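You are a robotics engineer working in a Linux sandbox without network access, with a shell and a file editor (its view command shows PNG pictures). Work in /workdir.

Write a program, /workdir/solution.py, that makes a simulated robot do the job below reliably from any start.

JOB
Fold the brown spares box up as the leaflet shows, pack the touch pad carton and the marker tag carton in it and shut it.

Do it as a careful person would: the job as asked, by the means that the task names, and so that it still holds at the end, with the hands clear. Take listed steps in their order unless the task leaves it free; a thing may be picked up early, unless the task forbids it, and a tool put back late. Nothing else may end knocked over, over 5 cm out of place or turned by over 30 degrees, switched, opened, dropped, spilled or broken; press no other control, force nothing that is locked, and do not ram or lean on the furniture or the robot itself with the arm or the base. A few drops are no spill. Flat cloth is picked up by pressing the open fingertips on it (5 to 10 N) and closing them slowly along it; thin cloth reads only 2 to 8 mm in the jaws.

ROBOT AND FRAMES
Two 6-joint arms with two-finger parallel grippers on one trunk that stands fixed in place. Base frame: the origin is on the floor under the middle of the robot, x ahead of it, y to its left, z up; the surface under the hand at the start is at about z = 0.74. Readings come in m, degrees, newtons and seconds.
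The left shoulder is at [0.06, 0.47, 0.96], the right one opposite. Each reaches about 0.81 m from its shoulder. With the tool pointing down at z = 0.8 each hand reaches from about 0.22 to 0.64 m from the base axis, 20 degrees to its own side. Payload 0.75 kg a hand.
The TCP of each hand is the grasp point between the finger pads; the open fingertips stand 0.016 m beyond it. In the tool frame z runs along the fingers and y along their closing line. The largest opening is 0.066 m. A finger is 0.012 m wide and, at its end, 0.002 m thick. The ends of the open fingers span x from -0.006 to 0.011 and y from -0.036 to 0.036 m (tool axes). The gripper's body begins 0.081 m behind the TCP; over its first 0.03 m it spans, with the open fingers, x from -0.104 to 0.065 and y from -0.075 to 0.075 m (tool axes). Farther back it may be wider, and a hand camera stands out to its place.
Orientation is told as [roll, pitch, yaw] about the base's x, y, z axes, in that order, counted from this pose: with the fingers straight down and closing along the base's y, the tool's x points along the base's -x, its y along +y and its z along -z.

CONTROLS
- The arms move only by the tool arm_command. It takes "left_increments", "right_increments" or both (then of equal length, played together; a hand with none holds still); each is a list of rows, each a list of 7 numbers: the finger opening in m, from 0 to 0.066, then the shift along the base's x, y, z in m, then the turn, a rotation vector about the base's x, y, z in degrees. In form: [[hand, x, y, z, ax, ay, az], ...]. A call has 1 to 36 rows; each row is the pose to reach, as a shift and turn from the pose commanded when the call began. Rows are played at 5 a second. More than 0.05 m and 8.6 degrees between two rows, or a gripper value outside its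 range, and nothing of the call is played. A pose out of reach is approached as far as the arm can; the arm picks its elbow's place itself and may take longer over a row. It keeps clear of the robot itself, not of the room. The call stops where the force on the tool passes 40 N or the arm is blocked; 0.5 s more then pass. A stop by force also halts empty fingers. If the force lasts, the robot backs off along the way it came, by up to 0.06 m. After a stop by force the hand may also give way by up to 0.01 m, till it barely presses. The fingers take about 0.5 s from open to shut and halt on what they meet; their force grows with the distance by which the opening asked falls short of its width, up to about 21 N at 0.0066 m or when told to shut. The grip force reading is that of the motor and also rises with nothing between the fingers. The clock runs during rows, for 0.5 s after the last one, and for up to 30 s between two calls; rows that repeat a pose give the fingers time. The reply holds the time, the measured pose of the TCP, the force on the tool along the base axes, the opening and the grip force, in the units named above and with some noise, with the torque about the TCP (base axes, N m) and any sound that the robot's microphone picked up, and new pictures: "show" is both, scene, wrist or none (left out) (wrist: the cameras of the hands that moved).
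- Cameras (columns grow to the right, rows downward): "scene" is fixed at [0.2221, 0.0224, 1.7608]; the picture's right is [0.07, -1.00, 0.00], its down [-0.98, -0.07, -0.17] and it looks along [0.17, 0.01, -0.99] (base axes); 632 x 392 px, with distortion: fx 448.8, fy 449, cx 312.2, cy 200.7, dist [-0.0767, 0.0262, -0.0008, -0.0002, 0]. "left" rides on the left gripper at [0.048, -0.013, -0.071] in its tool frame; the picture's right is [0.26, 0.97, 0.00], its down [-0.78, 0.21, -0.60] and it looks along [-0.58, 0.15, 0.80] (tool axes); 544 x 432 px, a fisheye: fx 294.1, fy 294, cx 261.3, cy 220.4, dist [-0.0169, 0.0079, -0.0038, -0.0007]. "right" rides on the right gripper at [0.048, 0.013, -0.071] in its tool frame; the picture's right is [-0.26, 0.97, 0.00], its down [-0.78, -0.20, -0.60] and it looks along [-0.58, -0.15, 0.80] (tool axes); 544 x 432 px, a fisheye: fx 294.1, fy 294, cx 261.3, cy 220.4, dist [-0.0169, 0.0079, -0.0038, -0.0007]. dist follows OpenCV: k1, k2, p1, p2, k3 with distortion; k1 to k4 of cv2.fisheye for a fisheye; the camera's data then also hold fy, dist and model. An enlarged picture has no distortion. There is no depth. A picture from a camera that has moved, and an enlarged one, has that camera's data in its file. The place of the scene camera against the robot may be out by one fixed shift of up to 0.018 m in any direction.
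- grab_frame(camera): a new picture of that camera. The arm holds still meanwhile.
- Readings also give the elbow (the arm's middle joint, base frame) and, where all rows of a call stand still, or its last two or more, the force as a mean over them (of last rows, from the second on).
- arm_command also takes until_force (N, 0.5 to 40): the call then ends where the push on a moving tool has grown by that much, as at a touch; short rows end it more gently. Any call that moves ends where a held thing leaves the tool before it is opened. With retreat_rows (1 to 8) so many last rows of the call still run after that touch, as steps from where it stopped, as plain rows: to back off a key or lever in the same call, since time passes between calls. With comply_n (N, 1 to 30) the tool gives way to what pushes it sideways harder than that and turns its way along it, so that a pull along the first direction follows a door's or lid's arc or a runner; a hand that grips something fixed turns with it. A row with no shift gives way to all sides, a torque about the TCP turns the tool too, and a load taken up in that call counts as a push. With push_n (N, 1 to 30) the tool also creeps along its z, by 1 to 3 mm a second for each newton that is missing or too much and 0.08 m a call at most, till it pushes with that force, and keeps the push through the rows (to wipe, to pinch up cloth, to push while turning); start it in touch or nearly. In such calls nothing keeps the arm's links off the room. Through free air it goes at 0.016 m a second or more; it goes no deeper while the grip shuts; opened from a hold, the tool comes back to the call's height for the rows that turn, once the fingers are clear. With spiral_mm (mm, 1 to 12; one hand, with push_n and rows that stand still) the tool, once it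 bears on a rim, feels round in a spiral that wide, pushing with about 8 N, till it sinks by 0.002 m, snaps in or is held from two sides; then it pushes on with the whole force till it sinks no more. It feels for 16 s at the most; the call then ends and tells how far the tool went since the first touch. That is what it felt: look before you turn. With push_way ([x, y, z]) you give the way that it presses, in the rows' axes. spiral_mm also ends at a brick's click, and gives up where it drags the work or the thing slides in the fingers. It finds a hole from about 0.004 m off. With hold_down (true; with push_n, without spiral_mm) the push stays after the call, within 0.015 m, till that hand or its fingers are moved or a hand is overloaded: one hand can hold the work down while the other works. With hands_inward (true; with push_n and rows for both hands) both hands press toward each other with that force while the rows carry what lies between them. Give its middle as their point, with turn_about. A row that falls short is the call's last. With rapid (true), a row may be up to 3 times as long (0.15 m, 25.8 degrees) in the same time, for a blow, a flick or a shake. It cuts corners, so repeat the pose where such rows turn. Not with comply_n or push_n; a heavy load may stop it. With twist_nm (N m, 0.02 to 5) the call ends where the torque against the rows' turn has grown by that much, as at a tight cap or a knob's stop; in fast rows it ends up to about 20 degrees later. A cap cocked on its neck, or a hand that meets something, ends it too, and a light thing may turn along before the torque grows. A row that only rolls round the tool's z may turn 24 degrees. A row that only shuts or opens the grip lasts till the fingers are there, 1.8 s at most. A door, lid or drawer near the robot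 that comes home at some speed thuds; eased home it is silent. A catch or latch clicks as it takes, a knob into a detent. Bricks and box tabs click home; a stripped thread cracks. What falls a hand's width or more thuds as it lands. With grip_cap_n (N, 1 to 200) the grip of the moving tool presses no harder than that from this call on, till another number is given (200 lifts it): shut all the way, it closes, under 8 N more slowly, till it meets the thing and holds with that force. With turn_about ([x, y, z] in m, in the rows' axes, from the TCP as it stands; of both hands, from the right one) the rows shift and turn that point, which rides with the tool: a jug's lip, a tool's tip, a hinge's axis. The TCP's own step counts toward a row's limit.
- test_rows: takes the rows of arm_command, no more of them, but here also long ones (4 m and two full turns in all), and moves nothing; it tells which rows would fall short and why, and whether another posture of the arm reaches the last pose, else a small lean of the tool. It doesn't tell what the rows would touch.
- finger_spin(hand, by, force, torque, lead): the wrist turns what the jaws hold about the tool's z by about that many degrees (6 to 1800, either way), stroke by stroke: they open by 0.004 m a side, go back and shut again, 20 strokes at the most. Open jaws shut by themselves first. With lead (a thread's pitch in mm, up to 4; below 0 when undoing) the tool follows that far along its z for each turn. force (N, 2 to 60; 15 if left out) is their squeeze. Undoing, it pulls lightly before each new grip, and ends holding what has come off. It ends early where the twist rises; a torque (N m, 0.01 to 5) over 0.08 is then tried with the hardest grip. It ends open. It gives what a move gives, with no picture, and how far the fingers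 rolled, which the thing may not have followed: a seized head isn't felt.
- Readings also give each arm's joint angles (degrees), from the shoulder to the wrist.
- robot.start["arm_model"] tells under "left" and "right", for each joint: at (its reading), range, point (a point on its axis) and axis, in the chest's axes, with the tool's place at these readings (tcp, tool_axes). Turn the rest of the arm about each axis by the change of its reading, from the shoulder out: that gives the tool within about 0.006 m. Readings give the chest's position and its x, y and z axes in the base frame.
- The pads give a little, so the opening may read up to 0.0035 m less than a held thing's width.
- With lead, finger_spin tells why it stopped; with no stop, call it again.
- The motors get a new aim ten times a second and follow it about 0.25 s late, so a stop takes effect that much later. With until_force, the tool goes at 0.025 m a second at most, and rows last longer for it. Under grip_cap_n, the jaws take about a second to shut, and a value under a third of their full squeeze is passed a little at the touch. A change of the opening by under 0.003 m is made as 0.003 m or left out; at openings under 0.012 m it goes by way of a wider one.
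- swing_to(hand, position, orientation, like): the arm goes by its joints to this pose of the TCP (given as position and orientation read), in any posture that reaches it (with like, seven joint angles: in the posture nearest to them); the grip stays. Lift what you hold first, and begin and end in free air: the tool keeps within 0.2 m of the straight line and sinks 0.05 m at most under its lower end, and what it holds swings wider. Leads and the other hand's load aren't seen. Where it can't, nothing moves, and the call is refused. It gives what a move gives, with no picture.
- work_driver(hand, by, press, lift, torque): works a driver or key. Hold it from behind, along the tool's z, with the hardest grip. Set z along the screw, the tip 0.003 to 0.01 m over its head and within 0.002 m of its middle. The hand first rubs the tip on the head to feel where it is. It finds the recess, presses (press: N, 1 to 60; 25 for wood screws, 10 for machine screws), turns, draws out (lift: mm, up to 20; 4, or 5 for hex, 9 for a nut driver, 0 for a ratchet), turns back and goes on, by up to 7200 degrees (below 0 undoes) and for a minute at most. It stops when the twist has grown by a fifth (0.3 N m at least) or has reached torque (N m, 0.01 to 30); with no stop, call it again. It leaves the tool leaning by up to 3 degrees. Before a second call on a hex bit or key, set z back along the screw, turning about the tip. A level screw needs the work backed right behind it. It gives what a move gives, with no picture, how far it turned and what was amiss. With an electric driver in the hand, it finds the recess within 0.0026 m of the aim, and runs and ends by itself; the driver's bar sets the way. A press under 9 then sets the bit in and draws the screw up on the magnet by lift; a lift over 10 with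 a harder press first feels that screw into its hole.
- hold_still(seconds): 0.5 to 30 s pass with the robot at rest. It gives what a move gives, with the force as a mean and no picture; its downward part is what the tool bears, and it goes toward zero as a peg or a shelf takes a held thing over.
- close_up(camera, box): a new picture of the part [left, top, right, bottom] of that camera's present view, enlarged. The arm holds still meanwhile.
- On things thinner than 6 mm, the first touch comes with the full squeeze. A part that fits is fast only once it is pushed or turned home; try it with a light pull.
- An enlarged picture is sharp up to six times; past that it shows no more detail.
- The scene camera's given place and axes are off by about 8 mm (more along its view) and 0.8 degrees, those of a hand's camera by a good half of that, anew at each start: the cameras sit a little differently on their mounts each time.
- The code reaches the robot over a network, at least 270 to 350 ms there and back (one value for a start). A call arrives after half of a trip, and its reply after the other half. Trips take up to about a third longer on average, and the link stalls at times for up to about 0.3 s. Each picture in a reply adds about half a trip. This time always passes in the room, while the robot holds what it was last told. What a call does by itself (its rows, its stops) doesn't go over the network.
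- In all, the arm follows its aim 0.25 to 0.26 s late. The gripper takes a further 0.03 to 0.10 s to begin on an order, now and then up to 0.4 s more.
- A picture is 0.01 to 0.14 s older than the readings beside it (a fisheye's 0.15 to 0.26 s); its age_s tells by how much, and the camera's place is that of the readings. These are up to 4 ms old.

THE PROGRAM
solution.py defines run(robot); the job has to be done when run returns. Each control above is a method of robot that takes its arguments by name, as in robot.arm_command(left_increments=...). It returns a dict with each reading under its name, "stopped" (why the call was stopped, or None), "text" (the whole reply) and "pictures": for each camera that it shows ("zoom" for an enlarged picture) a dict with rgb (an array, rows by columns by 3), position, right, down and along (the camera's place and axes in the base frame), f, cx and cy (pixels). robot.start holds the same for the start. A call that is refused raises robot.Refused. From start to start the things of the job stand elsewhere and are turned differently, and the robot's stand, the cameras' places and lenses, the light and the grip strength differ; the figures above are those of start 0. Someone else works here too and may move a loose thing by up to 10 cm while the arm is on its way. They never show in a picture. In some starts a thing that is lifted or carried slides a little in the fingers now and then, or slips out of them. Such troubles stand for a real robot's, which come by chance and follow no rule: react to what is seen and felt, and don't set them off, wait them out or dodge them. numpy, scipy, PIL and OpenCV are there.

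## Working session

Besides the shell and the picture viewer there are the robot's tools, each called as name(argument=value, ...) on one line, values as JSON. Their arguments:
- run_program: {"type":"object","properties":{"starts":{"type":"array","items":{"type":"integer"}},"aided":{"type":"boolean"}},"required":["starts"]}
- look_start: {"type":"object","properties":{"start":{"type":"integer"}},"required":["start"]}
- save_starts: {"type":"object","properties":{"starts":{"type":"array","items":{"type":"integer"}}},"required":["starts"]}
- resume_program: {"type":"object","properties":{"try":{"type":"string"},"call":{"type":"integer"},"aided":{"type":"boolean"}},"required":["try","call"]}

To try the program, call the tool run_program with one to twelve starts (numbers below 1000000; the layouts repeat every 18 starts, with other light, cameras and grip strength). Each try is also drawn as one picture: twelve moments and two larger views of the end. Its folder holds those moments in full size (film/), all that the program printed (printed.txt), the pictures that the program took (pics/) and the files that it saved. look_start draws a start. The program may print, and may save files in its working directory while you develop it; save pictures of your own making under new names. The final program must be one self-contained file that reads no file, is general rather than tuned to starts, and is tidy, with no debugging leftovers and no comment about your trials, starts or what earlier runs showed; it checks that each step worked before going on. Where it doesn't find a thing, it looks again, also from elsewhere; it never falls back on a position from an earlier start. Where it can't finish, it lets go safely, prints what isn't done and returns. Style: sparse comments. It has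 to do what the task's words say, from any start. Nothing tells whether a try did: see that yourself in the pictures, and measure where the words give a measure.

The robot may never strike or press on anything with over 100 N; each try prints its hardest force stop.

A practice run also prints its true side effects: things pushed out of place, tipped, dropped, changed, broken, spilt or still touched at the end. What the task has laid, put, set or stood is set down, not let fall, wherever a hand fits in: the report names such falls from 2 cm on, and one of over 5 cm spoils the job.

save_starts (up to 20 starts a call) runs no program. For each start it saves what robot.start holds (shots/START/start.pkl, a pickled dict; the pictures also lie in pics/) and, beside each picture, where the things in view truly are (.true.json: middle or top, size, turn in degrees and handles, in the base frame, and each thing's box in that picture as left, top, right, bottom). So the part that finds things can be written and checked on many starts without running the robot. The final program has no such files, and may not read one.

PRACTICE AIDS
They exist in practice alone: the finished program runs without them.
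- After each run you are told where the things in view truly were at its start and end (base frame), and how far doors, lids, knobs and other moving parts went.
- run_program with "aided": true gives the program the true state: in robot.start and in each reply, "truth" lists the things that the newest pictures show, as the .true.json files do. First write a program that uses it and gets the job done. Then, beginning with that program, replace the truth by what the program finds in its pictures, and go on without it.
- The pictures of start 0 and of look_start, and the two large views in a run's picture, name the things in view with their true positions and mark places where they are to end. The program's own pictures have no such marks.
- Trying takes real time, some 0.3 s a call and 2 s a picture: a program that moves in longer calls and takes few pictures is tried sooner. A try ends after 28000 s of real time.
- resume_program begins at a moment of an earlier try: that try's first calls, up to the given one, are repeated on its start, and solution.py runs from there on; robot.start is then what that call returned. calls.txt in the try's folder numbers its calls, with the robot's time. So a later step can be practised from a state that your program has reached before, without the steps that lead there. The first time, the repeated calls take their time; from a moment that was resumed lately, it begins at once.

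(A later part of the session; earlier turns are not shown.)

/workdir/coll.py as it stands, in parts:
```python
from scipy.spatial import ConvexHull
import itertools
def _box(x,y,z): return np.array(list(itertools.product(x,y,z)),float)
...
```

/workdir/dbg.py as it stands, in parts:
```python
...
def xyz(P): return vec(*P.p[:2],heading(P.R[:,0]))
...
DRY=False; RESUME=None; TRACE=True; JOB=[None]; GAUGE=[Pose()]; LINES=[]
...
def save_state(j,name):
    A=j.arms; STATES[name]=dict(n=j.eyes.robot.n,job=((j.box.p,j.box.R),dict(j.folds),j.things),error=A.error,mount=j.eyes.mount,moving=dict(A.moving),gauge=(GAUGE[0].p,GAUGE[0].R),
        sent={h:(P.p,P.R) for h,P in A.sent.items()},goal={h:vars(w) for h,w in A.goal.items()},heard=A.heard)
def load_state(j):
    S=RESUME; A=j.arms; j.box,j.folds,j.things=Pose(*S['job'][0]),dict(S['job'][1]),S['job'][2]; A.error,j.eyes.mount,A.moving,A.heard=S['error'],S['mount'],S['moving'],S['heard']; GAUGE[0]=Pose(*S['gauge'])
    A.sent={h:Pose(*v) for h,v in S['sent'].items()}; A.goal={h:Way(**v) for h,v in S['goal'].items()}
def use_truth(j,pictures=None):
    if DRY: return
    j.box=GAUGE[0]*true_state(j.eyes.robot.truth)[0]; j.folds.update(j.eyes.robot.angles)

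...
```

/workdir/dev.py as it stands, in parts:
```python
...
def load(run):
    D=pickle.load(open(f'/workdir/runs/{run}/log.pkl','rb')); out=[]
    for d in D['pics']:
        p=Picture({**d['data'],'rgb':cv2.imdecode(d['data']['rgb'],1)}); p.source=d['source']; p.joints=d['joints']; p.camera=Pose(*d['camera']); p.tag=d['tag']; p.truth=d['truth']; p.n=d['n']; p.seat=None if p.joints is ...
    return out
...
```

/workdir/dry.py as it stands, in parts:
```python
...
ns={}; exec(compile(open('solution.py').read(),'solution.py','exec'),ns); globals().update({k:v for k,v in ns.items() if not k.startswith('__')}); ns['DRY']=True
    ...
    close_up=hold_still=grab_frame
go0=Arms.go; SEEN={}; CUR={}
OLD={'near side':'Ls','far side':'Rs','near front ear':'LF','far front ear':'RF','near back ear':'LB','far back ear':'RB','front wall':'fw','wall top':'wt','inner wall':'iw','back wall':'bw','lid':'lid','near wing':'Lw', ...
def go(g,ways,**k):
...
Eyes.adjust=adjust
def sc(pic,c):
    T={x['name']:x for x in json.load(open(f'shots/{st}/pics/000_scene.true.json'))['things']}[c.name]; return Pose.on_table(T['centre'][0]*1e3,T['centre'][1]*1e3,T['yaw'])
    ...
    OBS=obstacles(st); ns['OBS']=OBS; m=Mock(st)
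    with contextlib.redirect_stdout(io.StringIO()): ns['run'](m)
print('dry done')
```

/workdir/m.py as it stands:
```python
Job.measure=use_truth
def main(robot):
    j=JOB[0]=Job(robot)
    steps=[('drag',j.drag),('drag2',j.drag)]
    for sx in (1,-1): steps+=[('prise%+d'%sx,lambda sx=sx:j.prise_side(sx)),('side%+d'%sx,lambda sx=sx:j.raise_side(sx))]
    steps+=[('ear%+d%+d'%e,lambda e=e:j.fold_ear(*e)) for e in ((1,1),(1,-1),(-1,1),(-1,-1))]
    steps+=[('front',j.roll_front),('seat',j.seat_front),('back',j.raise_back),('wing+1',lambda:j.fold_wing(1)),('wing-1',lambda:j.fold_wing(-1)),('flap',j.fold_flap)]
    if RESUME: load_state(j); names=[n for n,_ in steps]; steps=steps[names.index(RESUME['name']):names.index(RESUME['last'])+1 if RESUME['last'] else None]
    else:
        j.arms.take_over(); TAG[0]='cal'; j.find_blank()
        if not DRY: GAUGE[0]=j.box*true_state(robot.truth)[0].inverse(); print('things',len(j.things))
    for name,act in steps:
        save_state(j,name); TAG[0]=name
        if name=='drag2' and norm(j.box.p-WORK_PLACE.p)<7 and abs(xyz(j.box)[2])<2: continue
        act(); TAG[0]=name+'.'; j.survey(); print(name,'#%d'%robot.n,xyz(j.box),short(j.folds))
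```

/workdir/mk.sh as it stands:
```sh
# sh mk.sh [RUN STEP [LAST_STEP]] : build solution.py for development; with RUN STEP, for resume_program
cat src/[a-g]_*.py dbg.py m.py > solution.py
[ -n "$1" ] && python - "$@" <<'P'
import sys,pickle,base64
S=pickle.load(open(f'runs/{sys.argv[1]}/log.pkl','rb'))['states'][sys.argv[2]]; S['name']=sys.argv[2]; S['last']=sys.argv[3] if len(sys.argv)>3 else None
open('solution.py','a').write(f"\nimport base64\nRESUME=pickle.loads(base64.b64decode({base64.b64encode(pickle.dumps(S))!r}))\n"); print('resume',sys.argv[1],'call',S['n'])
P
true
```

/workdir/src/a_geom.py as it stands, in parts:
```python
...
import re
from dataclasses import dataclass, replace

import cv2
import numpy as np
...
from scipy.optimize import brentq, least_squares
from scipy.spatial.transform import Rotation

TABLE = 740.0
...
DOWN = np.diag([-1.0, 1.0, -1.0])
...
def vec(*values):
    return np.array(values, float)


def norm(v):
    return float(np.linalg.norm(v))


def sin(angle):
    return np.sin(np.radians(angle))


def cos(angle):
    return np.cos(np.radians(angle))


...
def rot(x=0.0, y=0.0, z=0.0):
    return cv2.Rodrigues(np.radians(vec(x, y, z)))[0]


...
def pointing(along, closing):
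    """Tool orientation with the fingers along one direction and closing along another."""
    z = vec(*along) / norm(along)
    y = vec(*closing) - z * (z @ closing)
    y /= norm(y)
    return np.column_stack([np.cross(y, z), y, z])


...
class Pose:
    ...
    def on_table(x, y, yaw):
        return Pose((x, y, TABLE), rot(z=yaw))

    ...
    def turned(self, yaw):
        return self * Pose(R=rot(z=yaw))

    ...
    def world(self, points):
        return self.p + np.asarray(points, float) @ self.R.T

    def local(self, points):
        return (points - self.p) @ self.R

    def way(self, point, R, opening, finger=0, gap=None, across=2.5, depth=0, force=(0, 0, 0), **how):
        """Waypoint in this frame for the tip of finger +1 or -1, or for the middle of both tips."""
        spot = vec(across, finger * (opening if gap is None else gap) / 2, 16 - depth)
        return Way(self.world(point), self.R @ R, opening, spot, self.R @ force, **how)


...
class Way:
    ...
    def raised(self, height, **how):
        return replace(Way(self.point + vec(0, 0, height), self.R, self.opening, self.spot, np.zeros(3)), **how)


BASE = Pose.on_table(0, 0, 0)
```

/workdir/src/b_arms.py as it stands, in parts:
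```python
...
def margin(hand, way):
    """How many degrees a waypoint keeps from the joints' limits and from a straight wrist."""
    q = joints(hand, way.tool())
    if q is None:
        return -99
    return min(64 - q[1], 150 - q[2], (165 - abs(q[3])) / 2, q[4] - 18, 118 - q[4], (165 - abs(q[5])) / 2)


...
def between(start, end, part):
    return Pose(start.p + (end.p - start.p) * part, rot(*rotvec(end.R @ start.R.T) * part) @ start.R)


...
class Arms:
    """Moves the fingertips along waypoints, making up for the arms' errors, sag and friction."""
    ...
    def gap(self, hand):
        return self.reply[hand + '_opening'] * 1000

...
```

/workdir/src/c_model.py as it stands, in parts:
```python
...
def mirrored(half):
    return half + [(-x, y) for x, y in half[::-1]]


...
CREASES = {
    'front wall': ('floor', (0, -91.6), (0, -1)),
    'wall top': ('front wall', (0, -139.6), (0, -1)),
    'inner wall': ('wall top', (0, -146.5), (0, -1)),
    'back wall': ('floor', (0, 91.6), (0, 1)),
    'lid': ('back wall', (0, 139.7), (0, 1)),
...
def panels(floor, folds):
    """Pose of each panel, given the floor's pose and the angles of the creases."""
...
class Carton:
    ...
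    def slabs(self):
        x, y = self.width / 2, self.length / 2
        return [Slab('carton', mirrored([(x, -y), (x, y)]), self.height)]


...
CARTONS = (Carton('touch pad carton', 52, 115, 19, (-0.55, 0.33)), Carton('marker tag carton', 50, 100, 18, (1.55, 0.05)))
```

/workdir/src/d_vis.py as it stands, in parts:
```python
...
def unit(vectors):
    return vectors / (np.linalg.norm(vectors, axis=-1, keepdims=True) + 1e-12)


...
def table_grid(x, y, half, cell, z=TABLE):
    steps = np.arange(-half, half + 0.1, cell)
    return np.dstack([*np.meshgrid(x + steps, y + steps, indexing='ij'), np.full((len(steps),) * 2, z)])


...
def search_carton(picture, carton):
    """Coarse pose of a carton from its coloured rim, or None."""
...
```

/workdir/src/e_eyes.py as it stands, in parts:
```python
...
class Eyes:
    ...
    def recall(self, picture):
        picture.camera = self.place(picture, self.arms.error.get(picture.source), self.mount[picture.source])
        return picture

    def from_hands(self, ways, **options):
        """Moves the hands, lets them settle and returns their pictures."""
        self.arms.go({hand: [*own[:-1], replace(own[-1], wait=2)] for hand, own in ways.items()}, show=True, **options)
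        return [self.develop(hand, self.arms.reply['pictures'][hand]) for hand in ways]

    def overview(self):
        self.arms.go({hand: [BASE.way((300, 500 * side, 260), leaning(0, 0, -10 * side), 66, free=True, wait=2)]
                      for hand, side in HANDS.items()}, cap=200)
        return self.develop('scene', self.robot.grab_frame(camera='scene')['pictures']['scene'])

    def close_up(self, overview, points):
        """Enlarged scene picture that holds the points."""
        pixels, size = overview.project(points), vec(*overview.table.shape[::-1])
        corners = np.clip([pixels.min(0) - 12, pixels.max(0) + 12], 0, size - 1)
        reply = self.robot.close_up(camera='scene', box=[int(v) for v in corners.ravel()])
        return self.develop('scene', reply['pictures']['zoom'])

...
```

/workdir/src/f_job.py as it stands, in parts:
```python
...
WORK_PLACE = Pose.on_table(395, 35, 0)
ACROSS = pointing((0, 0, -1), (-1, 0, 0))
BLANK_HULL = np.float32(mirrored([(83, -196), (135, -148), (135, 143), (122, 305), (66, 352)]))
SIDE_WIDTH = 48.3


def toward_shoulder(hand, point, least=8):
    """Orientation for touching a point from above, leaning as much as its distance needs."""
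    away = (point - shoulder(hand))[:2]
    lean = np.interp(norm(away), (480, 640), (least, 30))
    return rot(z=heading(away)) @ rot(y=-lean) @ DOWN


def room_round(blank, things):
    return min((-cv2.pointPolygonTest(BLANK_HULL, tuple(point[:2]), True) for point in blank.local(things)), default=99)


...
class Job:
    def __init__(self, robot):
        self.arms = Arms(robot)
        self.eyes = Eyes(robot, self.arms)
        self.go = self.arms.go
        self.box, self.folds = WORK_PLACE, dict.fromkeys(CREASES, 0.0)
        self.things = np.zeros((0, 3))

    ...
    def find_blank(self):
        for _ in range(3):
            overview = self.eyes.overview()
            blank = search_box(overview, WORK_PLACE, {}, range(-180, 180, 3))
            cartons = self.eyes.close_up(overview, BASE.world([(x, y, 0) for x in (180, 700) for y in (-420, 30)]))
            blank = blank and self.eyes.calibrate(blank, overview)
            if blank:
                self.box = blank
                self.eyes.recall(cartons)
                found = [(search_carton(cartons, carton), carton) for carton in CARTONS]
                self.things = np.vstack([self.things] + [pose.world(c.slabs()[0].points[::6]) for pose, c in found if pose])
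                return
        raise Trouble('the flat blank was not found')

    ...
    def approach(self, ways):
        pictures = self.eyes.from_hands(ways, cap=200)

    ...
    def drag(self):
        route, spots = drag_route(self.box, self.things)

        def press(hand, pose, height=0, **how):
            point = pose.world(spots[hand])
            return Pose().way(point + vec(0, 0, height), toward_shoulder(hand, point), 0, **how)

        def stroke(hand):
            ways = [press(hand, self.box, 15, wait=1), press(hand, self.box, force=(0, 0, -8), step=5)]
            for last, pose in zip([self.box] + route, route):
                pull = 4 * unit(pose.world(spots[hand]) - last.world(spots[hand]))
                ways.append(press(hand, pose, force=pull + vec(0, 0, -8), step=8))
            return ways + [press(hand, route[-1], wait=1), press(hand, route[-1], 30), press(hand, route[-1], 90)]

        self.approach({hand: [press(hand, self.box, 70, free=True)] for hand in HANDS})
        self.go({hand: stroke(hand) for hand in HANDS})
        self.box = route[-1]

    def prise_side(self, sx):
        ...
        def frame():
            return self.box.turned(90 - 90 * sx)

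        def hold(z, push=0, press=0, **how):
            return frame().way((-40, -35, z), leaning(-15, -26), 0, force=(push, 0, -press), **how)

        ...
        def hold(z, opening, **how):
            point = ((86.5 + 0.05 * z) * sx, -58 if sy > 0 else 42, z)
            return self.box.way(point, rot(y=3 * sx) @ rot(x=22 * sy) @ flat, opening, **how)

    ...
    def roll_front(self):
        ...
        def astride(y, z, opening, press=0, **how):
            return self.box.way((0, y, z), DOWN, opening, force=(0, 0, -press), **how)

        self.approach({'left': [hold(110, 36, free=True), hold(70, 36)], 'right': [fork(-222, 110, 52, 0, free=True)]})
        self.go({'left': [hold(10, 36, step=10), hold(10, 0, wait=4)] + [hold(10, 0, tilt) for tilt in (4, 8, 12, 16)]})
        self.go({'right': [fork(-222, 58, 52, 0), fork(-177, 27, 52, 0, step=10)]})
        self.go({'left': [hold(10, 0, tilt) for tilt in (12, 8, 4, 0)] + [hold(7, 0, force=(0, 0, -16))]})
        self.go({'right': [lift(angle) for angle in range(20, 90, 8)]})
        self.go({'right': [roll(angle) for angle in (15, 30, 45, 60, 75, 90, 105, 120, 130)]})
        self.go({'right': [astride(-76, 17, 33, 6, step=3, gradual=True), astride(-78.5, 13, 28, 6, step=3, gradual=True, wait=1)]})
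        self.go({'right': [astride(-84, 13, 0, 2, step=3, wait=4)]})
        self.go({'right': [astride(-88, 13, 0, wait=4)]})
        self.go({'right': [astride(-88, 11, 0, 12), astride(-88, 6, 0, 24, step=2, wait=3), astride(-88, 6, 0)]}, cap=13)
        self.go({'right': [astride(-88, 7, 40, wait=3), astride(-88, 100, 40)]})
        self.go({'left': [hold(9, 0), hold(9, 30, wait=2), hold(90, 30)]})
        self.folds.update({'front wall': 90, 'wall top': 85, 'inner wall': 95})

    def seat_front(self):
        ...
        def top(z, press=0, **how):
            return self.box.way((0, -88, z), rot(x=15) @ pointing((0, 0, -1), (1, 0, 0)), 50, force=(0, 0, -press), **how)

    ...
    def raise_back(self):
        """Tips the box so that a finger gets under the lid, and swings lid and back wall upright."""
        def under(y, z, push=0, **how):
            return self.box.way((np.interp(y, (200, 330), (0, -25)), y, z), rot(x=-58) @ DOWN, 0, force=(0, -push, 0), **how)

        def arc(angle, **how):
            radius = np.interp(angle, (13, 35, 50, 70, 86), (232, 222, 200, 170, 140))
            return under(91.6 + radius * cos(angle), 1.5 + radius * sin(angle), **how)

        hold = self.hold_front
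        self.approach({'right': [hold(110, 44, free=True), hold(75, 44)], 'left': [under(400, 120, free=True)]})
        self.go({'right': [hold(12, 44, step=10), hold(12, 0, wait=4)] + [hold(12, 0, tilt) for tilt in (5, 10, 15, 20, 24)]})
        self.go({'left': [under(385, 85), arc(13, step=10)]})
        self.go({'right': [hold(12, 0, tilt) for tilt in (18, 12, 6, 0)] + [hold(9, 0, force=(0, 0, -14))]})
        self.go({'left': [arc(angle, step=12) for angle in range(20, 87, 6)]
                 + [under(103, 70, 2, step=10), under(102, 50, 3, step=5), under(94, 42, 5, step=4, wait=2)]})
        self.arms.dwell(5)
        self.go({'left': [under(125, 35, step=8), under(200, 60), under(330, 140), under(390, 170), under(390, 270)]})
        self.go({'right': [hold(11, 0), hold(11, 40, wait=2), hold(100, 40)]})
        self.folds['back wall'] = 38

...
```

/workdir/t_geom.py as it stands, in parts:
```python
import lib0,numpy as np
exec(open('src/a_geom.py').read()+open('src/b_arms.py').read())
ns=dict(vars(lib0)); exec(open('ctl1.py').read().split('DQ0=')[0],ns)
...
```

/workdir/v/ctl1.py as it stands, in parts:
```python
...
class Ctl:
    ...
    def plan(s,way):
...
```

View /workdir/v/a.png

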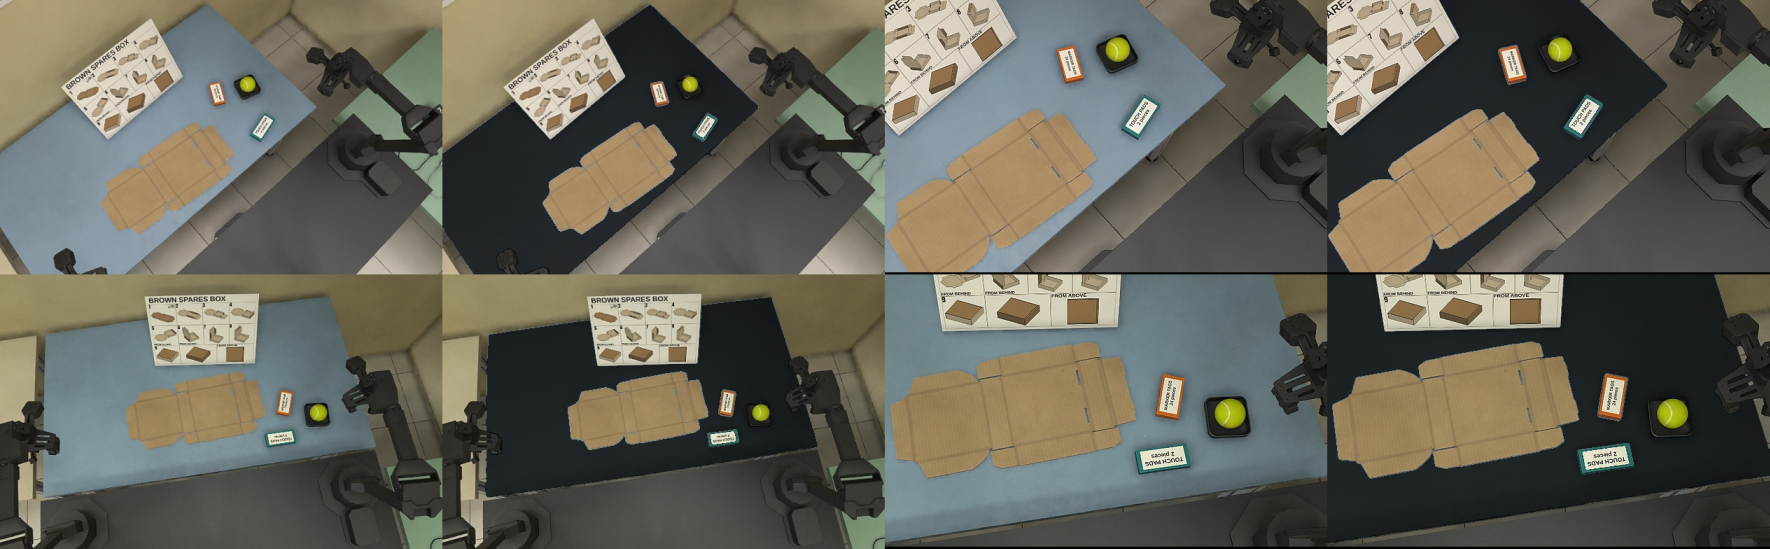

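```bash
cd /workdir && python - <<'E'
s=open('src/d_vis.py').read()
s+='''def clutter(picture):
    """Points all over whatever stands on the table."""
    grid = table_grid(400, 0, 600, 10)
    table = picture.at(picture.table, grid).astype(np.uint8)
    outline = cv2.convexHull(cv2.findNonZero(cv2.morphologyEx(table, cv2.MORPH_OPEN, np.ones((5, 5)))))
    top = cv2.erode(cv2.fillConvexPoly(np.zeros_like(table), outline, 1), np.ones((5, 5)))
    return grid[cv2.morphologyEx(top * (1 - table), cv2.MORPH_OPEN, np.ones((2, 2))) > 0]


'''
open('src/d_vis.py','w').write(s)
s=open('src/f_job.py').read()
s=s.replace('''BLANK_HULL = np.float32(mirrored([(83, -196), (135, -148), (135, 143), (122, 305), (66, 352)]))
''','''BLANK_HULL = ConvexHull(mirrored([(83, -196), (135, -148), (135, 143), (122, 305), (66, 352)])).equations
''')
s=s.replace('''def room_round(blank, things):
    return min((-cv2.pointPolygonTest(BLANK_HULL, tuple(point[:2]), True) for point in blank.local(things)), default=99)
''','''def off_blank(blank, points):
    """How far each point lies outside the flat blank."""
    return (blank.local(points)[:, :2] @ BLANK_HULL[:, :2].T + BLANK_HULL[:, 2]).max(1)


def room_round(blank, things):
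    return off_blank(blank, things).min(initial=99)


def distances(things, point):
    return np.linalg.norm((things - point)[:, :2], axis=1)
''')
s=s.replace('''            cartons = self.eyes.close_up(overview, BASE.world([(x, y, 0) for x in (180, 700) for y in (-420, 30)]))
''','')
s=s.replace('''                self.eyes.recall(cartons)
                found = [(search_carton(cartons, carton), carton) for carton in CARTONS]
                self.things = np.vstack([self.things] + [pose.world(c.slabs()[0].points[::6]) for pose, c in found if pose])
''','''                things = clutter(self.eyes.recall(overview))
                self.things = things[off_blank(blank, things) > 12]
''')
s=s.replace("self.box, self.folds = WORK_PLACE, dict.fromkeys(CREASES, 0.0)","self.box, self.home, self.folds = WORK_PLACE, WORK_PLACE, dict.fromkeys(CREASES, 0.0)")
s=s.replace("        self.box = route[-1]\n","        self.box = self.home = route[-1]\n")
old=s[s.index("        self.go({'right': [astride(-84, 13, 0, 2"):s.index("        self.go({'left': [hold(9, 0), hold(9, 30, wait=2), hold(90, 30)]})\n        self.folds.update({'front wall'")]
new="""        self.go({'right': [astride(-84, 13, 0, 2, step=3, wait=4), astride(-88, 13, 0, wait=3)]})
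        if self.arms.gap('right') > 12:
            self.go({'right': [astride(-78.5, 13, 28, wait=2), astride(-78.5, 7, 28, 12, step=3, wait=2)]})
            self.go({'right': [astride(-84, 7, 0, 2, step=3, wait=4), astride(-88, 7, 0, wait=3)]}, cap=200)
        for squeeze, press in ((13, 24), (10, 26)):
            if 'click' not in self.arms.heard:
                self.go({'right': [astride(-88, 11, 0, 12), astride(-88, 6, 0, press, step=2, wait=3), astride(-88, 10, 0)]}, cap=squeeze)
        self.go({'right': [astride(-88, 10, 40, wait=3), astride(-88, 100, 40)]})
"""
s=s.replace(old,new)
s=s.replace("return self.box.way((0, -88, z), rot(x=15) @ pointing","return self.box.way((0, -81, z), rot(x=12) @ pointing")
s=s.replace("""        self.go({'right': [hold(12, 44, step=10), hold(12, 0, wait=4)] + [hold(12, 0, tilt) for tilt in (5, 10, 15, 20, 24)]})
""","""        self.go({'right': [hold(12, 44, step=10), hold(12, 0, wait=4)]})
        self.box = self.home
        self.go({'right': [hold(12, 0, step=5)] + [hold(12, 0, tilt) for tilt in (5, 10, 15, 20, 24)]})
""")
s=s.rstrip('\n')+'''

    def find_carton(self, carton):
        pass

    def check_carton(self, carton, pose, pictures):
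        return pose

    def carry_plan(self, pose, slot):
        """The best way to take a carton to its slot: its ease, the carton's frame and the tool's orientation in that."""
        others, plans = self.things[distances(self.things, pose.p) > 80], []
        for turn, flip, pitch in product((0, 180), (1, -1), (20, 26)):
            source, R = pose.turned(turn), rot(x=pitch) @ pointing((0, 0, -1), (flip, 0, 0))
            stops = [(between(source, slot, part), 80) for part in np.linspace(0, 1, 9)] + [(source, 5), (slot, 8)]
            ease = min(margin('right', frame.way((0, 0, z), R, 0)) for frame, z in stops)
            room = distances(others, source.world((0, -110 - 20 * flip, 0))).min(initial=99)
            plans.append((min(ease, 8) + min(room, 40) / 10 - pitch / 10, ease, source, R))
        return max(plans, key=lambda plan: plan[0])[1:]

    def fetch(self, carton, pose):
        """Draws a carton nearer with a fingertip on its top."""
        others = self.things[distances(self.things, pose.p) > 80]
        others = np.vstack([others, self.box.world([(x, -93, 0) for x in range(-90, 91, 30)])])

        def worth(goal):
            room = min(distances(others, pose.p + (goal - pose.p) * part).min() for part in (0.25, 0.5, 0.75, 1))
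            return min(room, 75) - norm(goal - pose.p) / 10

        def press(point, z, **how):
            return Pose().way(point + vec(0, 0, carton.height + z), toward_shoulder('right', point), 0, **how)

        goal = max((vec(x, y, TABLE) for x in range(360, 481, 20) for y in range(-300, -179, 20)), key=worth)
        self.go({'right': [press(pose.p, 70, free=True), press(pose.p, 12), press(pose.p, -1, force=(0, 0, -5), step=4),
                           press(goal, -1, force=2 * unit(goal - pose.p) + vec(0, 0, -5), step=8), press(goal, 90)]}, cap=200)

    def pack(self, carton, x):
        """Takes a carton by its width and sets it down in the box."""
        slot = self.box * Pose((x, 0, 0))
        pose = self.find_carton(carton)
        ease, source, R = self.carry_plan(pose, slot)
        if ease < 0:
            self.fetch(carton, pose)
            pose = self.find_carton(carton)
            ease, source, R = self.carry_plan(pose, slot)

        def at(frame, z, opening, **how):
            return frame.way((0, 0, z), R, opening, **how)

        for _ in range(3):
            pictures = self.eyes.from_hands({'right': [at(source, 130, 66, free=True), at(source, 80, 66)]}, cap=200)
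            seen = self.check_carton(carton, source, pictures)
            moved, source = norm(seen.p - source.p) > 12, seen
            if not moved:
                break
        self.go({'right': [at(source, 40, 66), at(source, 6, 66, step=8), at(source, 6, 0, wait=5)]}, cap=14)
        width = self.arms.gap('right')
        self.go({'right': [at(source, 80, 0, step=12), at(slot, 80, 0), at(slot, 30, 0, step=10), at(slot, 8.5, 0, step=4, wait=1)]},
                carrying=True)
        self.go({'right': [at(slot, 8.5, width + 6, wait=3), at(slot, 40, width + 6, step=8), at(slot, 100, width + 6)]})

    def behind_lid(self, back, lid, reach, lean, **how):
        """The left hand's lower finger on the outside of the lid, so far from its crease."""
        point = panels(Pose(), {'back wall': back, 'lid': lid})['lid'].world((0, 139.7 + reach, -0.5))
        return self.box.way(point, rot(x=-lean) @ DOWN, 56, -1, **how)

    def shut(self):
        """Swings the lid over with one hand, bends its flap in with the other and presses it down."""
        R, lid = rot(x=55) @ DOWN, self.behind_lid

        def hook(y, z, **how):
            return self.box.way((0, -86.5 + y, 52 + z), R, 12, 1, **how)

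        def swing(angle):
            force = min(2 + angle / 5, 5) * vec(0, -cos(angle), -sin(angle))
            return lid(90, angle, 42, np.interp(angle, (0, 60), (62, 45)), force=force, step=4)

        def backstop(push=0):
            return lid(90, 62, 42, 45, force=(0, -1 - push, -5))

        def fork(gape, flap, out=0, extra=1, push=0, **how):
            """One finger behind the flap and the other on the lid, which gapes by the given angle."""
            poses = panels(Pose(), {'back wall': 90, 'lid': 90 - gape, 'flap': flap})
            point, up = poses['flap'].world((0, 336.8, 0)), -poses['lid'].R[:, 2]
            opening = (poses['lid'].world((0, 300, 0)) - point) @ up / (R[:, 1] @ up)
            return self.box.way(point, R, opening + extra, -1, depth=-out, force=(0, push, -1), gradual=True, **how)

        def level(z, press=0, **how):
            return self.box.way((0, -88, z), DOWN, 30, -1, force=(0, 0, -press), **how)

        start, flap = self.folds['back wall'] + self.folds['lid'], self.folds['flap']
        self.approach({'right': [hook(-30, 50, free=True)], 'left': [lid(15, 0, 260, 62, free=True).raised(50, free=True)]})
        self.go({'right': [hook(-12, 10), hook(0, 5, step=5), hook(0, 0, force=(0, 0, -12), step=3)],
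                 'left': [lid(20, 0, 250, 62), lid(start - 8, 0, 160, 62, step=12)]})
        self.go({'left': [lid(back, 0, np.interp(back, (40, 50, 65, 80, 90), (160, 150, 120, 75, 45)), 62, step=12)
                          for back in np.linspace(start, 90, 9)]})
        self.go({'left': [swing(angle) for angle in (10, 20, 30, 38, 46, 54, 62)] + [backstop()]})
        self.go({'right': [hook(0, 3, step=3), hook(-45, 10, step=10), fork(28, flap, 40, 14), fork(28, flap, 12, 14, step=10),
                           fork(28, flap, 0, 8, step=4)]})
        for stage in (((28, flap + 12), (27, 75)), ((26, 90), (25, 103)), ((19, 103), (13, 103)), ((7, 103),)):
            pushes = [min((angle - flap) / 5, 9) for _, angle in stage]
            self.go({'right': [fork(*angles, push=push, step=4) for angles, push in zip(stage, pushes)],
                     'left': [backstop(push) for push in pushes]})
        self.go({'right': [fork(7, 96, step=3), fork(7, 96, 30, step=6)], 'left': [backstop()]})
        self.go({'right': [fork(14, 96, 40), level(110), level(80), level(52, 6, step=5), level(52, 12, wait=3)]})
        self.go({'right': [level(56), level(110)], 'left': [lid(90, 40, 60, 45), lid(90, 0, 80, 45)]})
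        self.folds.update({'back wall': 90, 'lid': 90, 'flap': 88})


'''
s=s.replace("lid(15, 0, 260, 62, free=True).raised(50, free=True)","lid(15, 0, 260, 62).raised(50, free=True)")
open('src/f_job.py','w').write(s)
s=open('src/a_geom.py').read()
s=s.replace("from dataclasses import dataclass, replace\n","from dataclasses import dataclass, replace\nfrom itertools import product\n").replace("from scipy.spatial.transform","from scipy.spatial import ConvexHull\nfrom scipy.spatial.transform")
open('src/a_geom.py','w').write(s)
s=open('dbg.py').read()
s=s.replace("dict(j.folds),j.things)","dict(j.folds),j.things,(j.home.p,j.home.R))").replace("GAUGE[0]=Pose(*S['gauge'])","GAUGE[0]=Pose(*S['gauge']); j.home=Pose(*S['job'][3]) if len(S['job'])>3 else WORK_PLACE")
s=s.replace("def use_truth(j","""def true_carton(j,carton,near=None,pictures=None):
    if near is None and not DRY: j.eyes.close_up(j.eyes.overview(), BASE.world([(x, y, 0) for x in (180, 720) for y in (-450, 140)]))
    T=[t for t in j.eyes.robot.truth if t['name']==carton.name]
    if not T: print('  no truth for',carton.name); return near
    P=GAUGE[0]*Pose.on_table(T[0]['centre'][0]*1e3,T[0]['centre'][1]*1e3,T[0]['yaw']); print(' ',carton.name,xyz(P))
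    return P.turned(180) if near is not None and P.R[:,0]@near.R[:,0]<0 else P
def use_truth(j""")
open('dbg.py','w').write(s)
s=open('m.py').read()
s=s.replace("Job.measure=use_truth","Job.measure=use_truth; Job.find_carton=Job.check_carton=true_carton")
s=s.replace("('flap',j.fold_flap)]","('flap',j.fold_flap)]\n    steps+=[('pack0',lambda:j.pack(CARTONS[0],35)),('pack1',lambda:j.pack(CARTONS[1],-35)),('shut',j.shut)]")
s=s.replace("        act();","        if name=='seat' and 'click' in j.arms.heard: continue\n        act();")
open('m.py','w').write(s)
s=open('dry.py').read()
s=s.replace("def sc(pic,c):","""fetch0=Job.fetch
def fetch(j,c,pose):
    fetch0(j,c,pose); T=[t for t in j.eyes.robot.truth if t['name']==c.name][0]; g=j.arms.goal['right'].point; print(st,'fetch',c.name,pose.p.round(),g.round(),file=sys.stderr); T['centre']=list(g/1e3); OBS.pop(c.name[:6],0)
Job.fetch=fetch
pack0=Job.pack
def pack(j,c,x): OBS.pop(c.name[:6],0); pack0(j,c,x)
Job.pack=pack
def sc(pic,c):""")
s=s.replace("    with contextlib.redirect_stdout(io.StringIO()): ns['run'](m)","    if ONLY: ns['SKIP']=ONLY\n    with contextlib.redirect_stdout(io.StringIO()): ns['run'](m)").replace("go0=Arms.go;","import os; ONLY=os.environ.get('FROM')\ngo0=Arms.go;")
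open('dry.py','w').write(s)
s=open('m.py').read()
s=s.replace("    for name,act in steps:","    if DRY and globals().get('SKIP'):\n        j.drag(); j.folds.update({k:88 for k in CREASES}); j.folds.update({'back wall':38,'lid':0,'flap':44}); steps=steps[[n for n,_ in steps].index(SKIP):]\n    for name,act in steps:")
open('m.py','w').write(s)
E
sh mk.sh; (FROM=pack0 python dry.py 0 1 2 3 4 5 6 7 8 2>&1 | cut -c1-200 > v/d1.txt &  FROM=pack0 python dry.py 9 10 11 12 13 14 15 16 17 2>&1 | cut -c1-200 > v/d2.txt; wait); cat v/d1.txt v/d2.txt
```

```text
0   shut:1132 l:f-1-fl:8
2   shut:1132 l:f-1-fl:2
5   shut:1132 l:f-1-fl:3
8   shut:1132 l:f-1-fl:7
dry done
11   shut:1132 l:f-1-fl:2
14   survey:797 l:f+1-Rw:-3
14 fetch marker tag carton [589. -59. 740.] [ 480. -200.  848.]
14   shut:1132 l:d405-leaflet:-7
14   shut:1133 l:d405-leaflet:-8
17   pack:1096 r:f+1-plate:-1 r:rail-plate:7
17   shut:1132 l:f-1-fl:7
dry done
```

```bash
cd /workdir && grep -n "plate" coll.py | cut -c1-250; sed -n 1096p solution.py; python - <<'E'
from dev import *
for st in range(18):
    T={x['name']:x for x in json.load(open(f'shots/{st}/pics/000_scene.true.json'))['things']}
    print(st,[(*np.round(vec(*T[k]['centre'][:2])*1e3).astype(int).tolist(),int(T[k]['yaw'])) for k in ('touch pad carton','marker tag carton','tennis ball') if k in T],end=' | ' if st%2==0 else '\n')
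E
```

```text
42:            D[h[0]+':'+k,'plate']=hdist(a,T,PLATE,(np.eye(3),np.zeros(3))) if k!='fore' else 99
        self.go({'right': [at(source, 40, 66), at(source, 6, 66, step=8), at(source, 6, 0, wait=5)]}, cap=14)
0 [(399, -210, 90), (566, -256, 21), (310, -326, -84)] | 1 [(334, -319, 132), (524, -292, -108), (486, -426, -54)]
2 [(372, -286, -77), (530, -281, -49), (404, -461, -119)] | 3 [(341, -302, -11), (533, -267, -124), (479, -414, -64)]
4 [(294, -288, -1), (435, -336, -111), (367, -452, -96)] | 5 [(345, -232, -115), (570, -271, -100), (348, -360, -57)]
6 [(426, -280, 4), (544, -300, 107), (470, -424, -85)] | 7 [(389, -313, -165), (630, -271, 64), (569, -391, -105)]
8 [(368, -255, -76), (571, -255, 141), (370, -425, -100)] | 9 [(392, -257, -103), (531, -261, 109)]
10 [(338, -239, 84), (617, -281, -177), (333, -346, -83)] | 11 [(407, -317, 138), (516, -280, 10), (555, -433, -86)]
12 [(342, -258, 114), (575, -221, 92), (499, -360, -78)] | 13 [(387, -303, -89), (598, -253, 56), (471, -422, -122)]
14 [(555, -218, 45), (589, -59, -31)] | 15 [(356, -273, -3), (608, -260, -107), (439, -425, -92)]
16 [(285, -315, 4), (551, -244, 136), (509, -370, -90)] | 17 [(492, -244, -71), (233, -246, 28), (292, -426, -55)]
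```

```bash
cd /workdir && grep -n "PLATE=" coll.py | cut -c1-200; python - <<'E'
s=open('src/f_job.py').read()
s=s.replace("""            room = distances(others""","""            ease = min(ease, (source.world(R @ (0, 0, -100))[0] - NEAREST_X) / 2)
            room = distances(others""")
s=s.replace("SIDE_WIDTH = 48.3\n","SIDE_WIDTH = 48.3\nNEAREST_X = 240\n")
s=s.replace("""        return self.box.way(point, rot(x=-lean) @ DOWN, 56, -1, **how)""","""        return self.box.way(point - (np.interp(reach, (120, 250), (0, 30)), 0, 0), rot(x=-lean) @ DOWN, 56, -1, **how)""")
s=s.replace("""'left': [lid(15, 0, 260, 62).raised(50, free=True)]})""","""'left': [lid(15, 0, 260, 62).raised(z, free=True) for z in (130, 50)]})""")
open('src/f_job.py','w').write(s)
E
sh mk.sh; (FROM=pack0 python dry.py 17 2 5 2>&1 | cut -c1-200 > v/d1.txt &  FROM=pack0 python dry.py 14 16 4 2>&1 | cut -c1-200 > v/d2.txt; wait); cat v/d1.txt v/d2.txt
```

```text
35:PLATE=Hull(_box((-100,172),(-600,600),(790,835)),20)
17   pack:1098 r:f+1-plate:3 r:rail-plate:7
dry done
14   survey:798 l:f+1-Rw:-3
14 fetch marker tag carton [589. -59. 740.] [ 480. -200.  848.]
14   shut:1134 l:d405-leaflet:8
14   shut:1135 l:d405-leaflet:5
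dry done
```

```bash
cd /workdir && sed -i 's/^NEAREST_X = 240/NEAREST_X = 265/' src/f_job.py && sh mk.sh; (FROM=pack0 python dry.py 17 16 2>&1 | cut -c1-200 > v/d1.txt &  python dry.py 14 2>&1 | cut -c1-200 > v/d2.txt; wait); cat v/d1.txt v/d2.txt
```

```text
17   fetch:1076 r:cam-plate:-6 r:f+1-plate:8
17 fetch marker tag carton [ 233. -246.  740.] [ 360. -180.  848.]
dry done
14   prise_side:846 l:cam-r:d405:7
14 fetch marker tag carton [589. -59. 740.] [ 480. -200.  848.]
14   shut:1134 l:d405-leaflet:8
14   shut:1135 l:d405-leaflet:5
dry done
```

```bash
cd /workdir && python - <<'E'
s=open('src/f_job.py').read()
s=s.replace("def toward_shoulder(hand, point, least=8):","def toward_shoulder(hand, point):").replace("np.interp(norm(away), (480, 640), (least, 30))","np.interp(norm(away), (280, 400, 480, 640), (-15, 8, 8, 30))")
open('src/f_job.py','w').write(s)
E
sh mk.sh; FROM=pack0 python dry.py 17 2>&1 | cut -c1-200
```

```text
17 fetch marker tag carton [ 233. -246.  740.] [ 360. -180.  848.]
dry done
```

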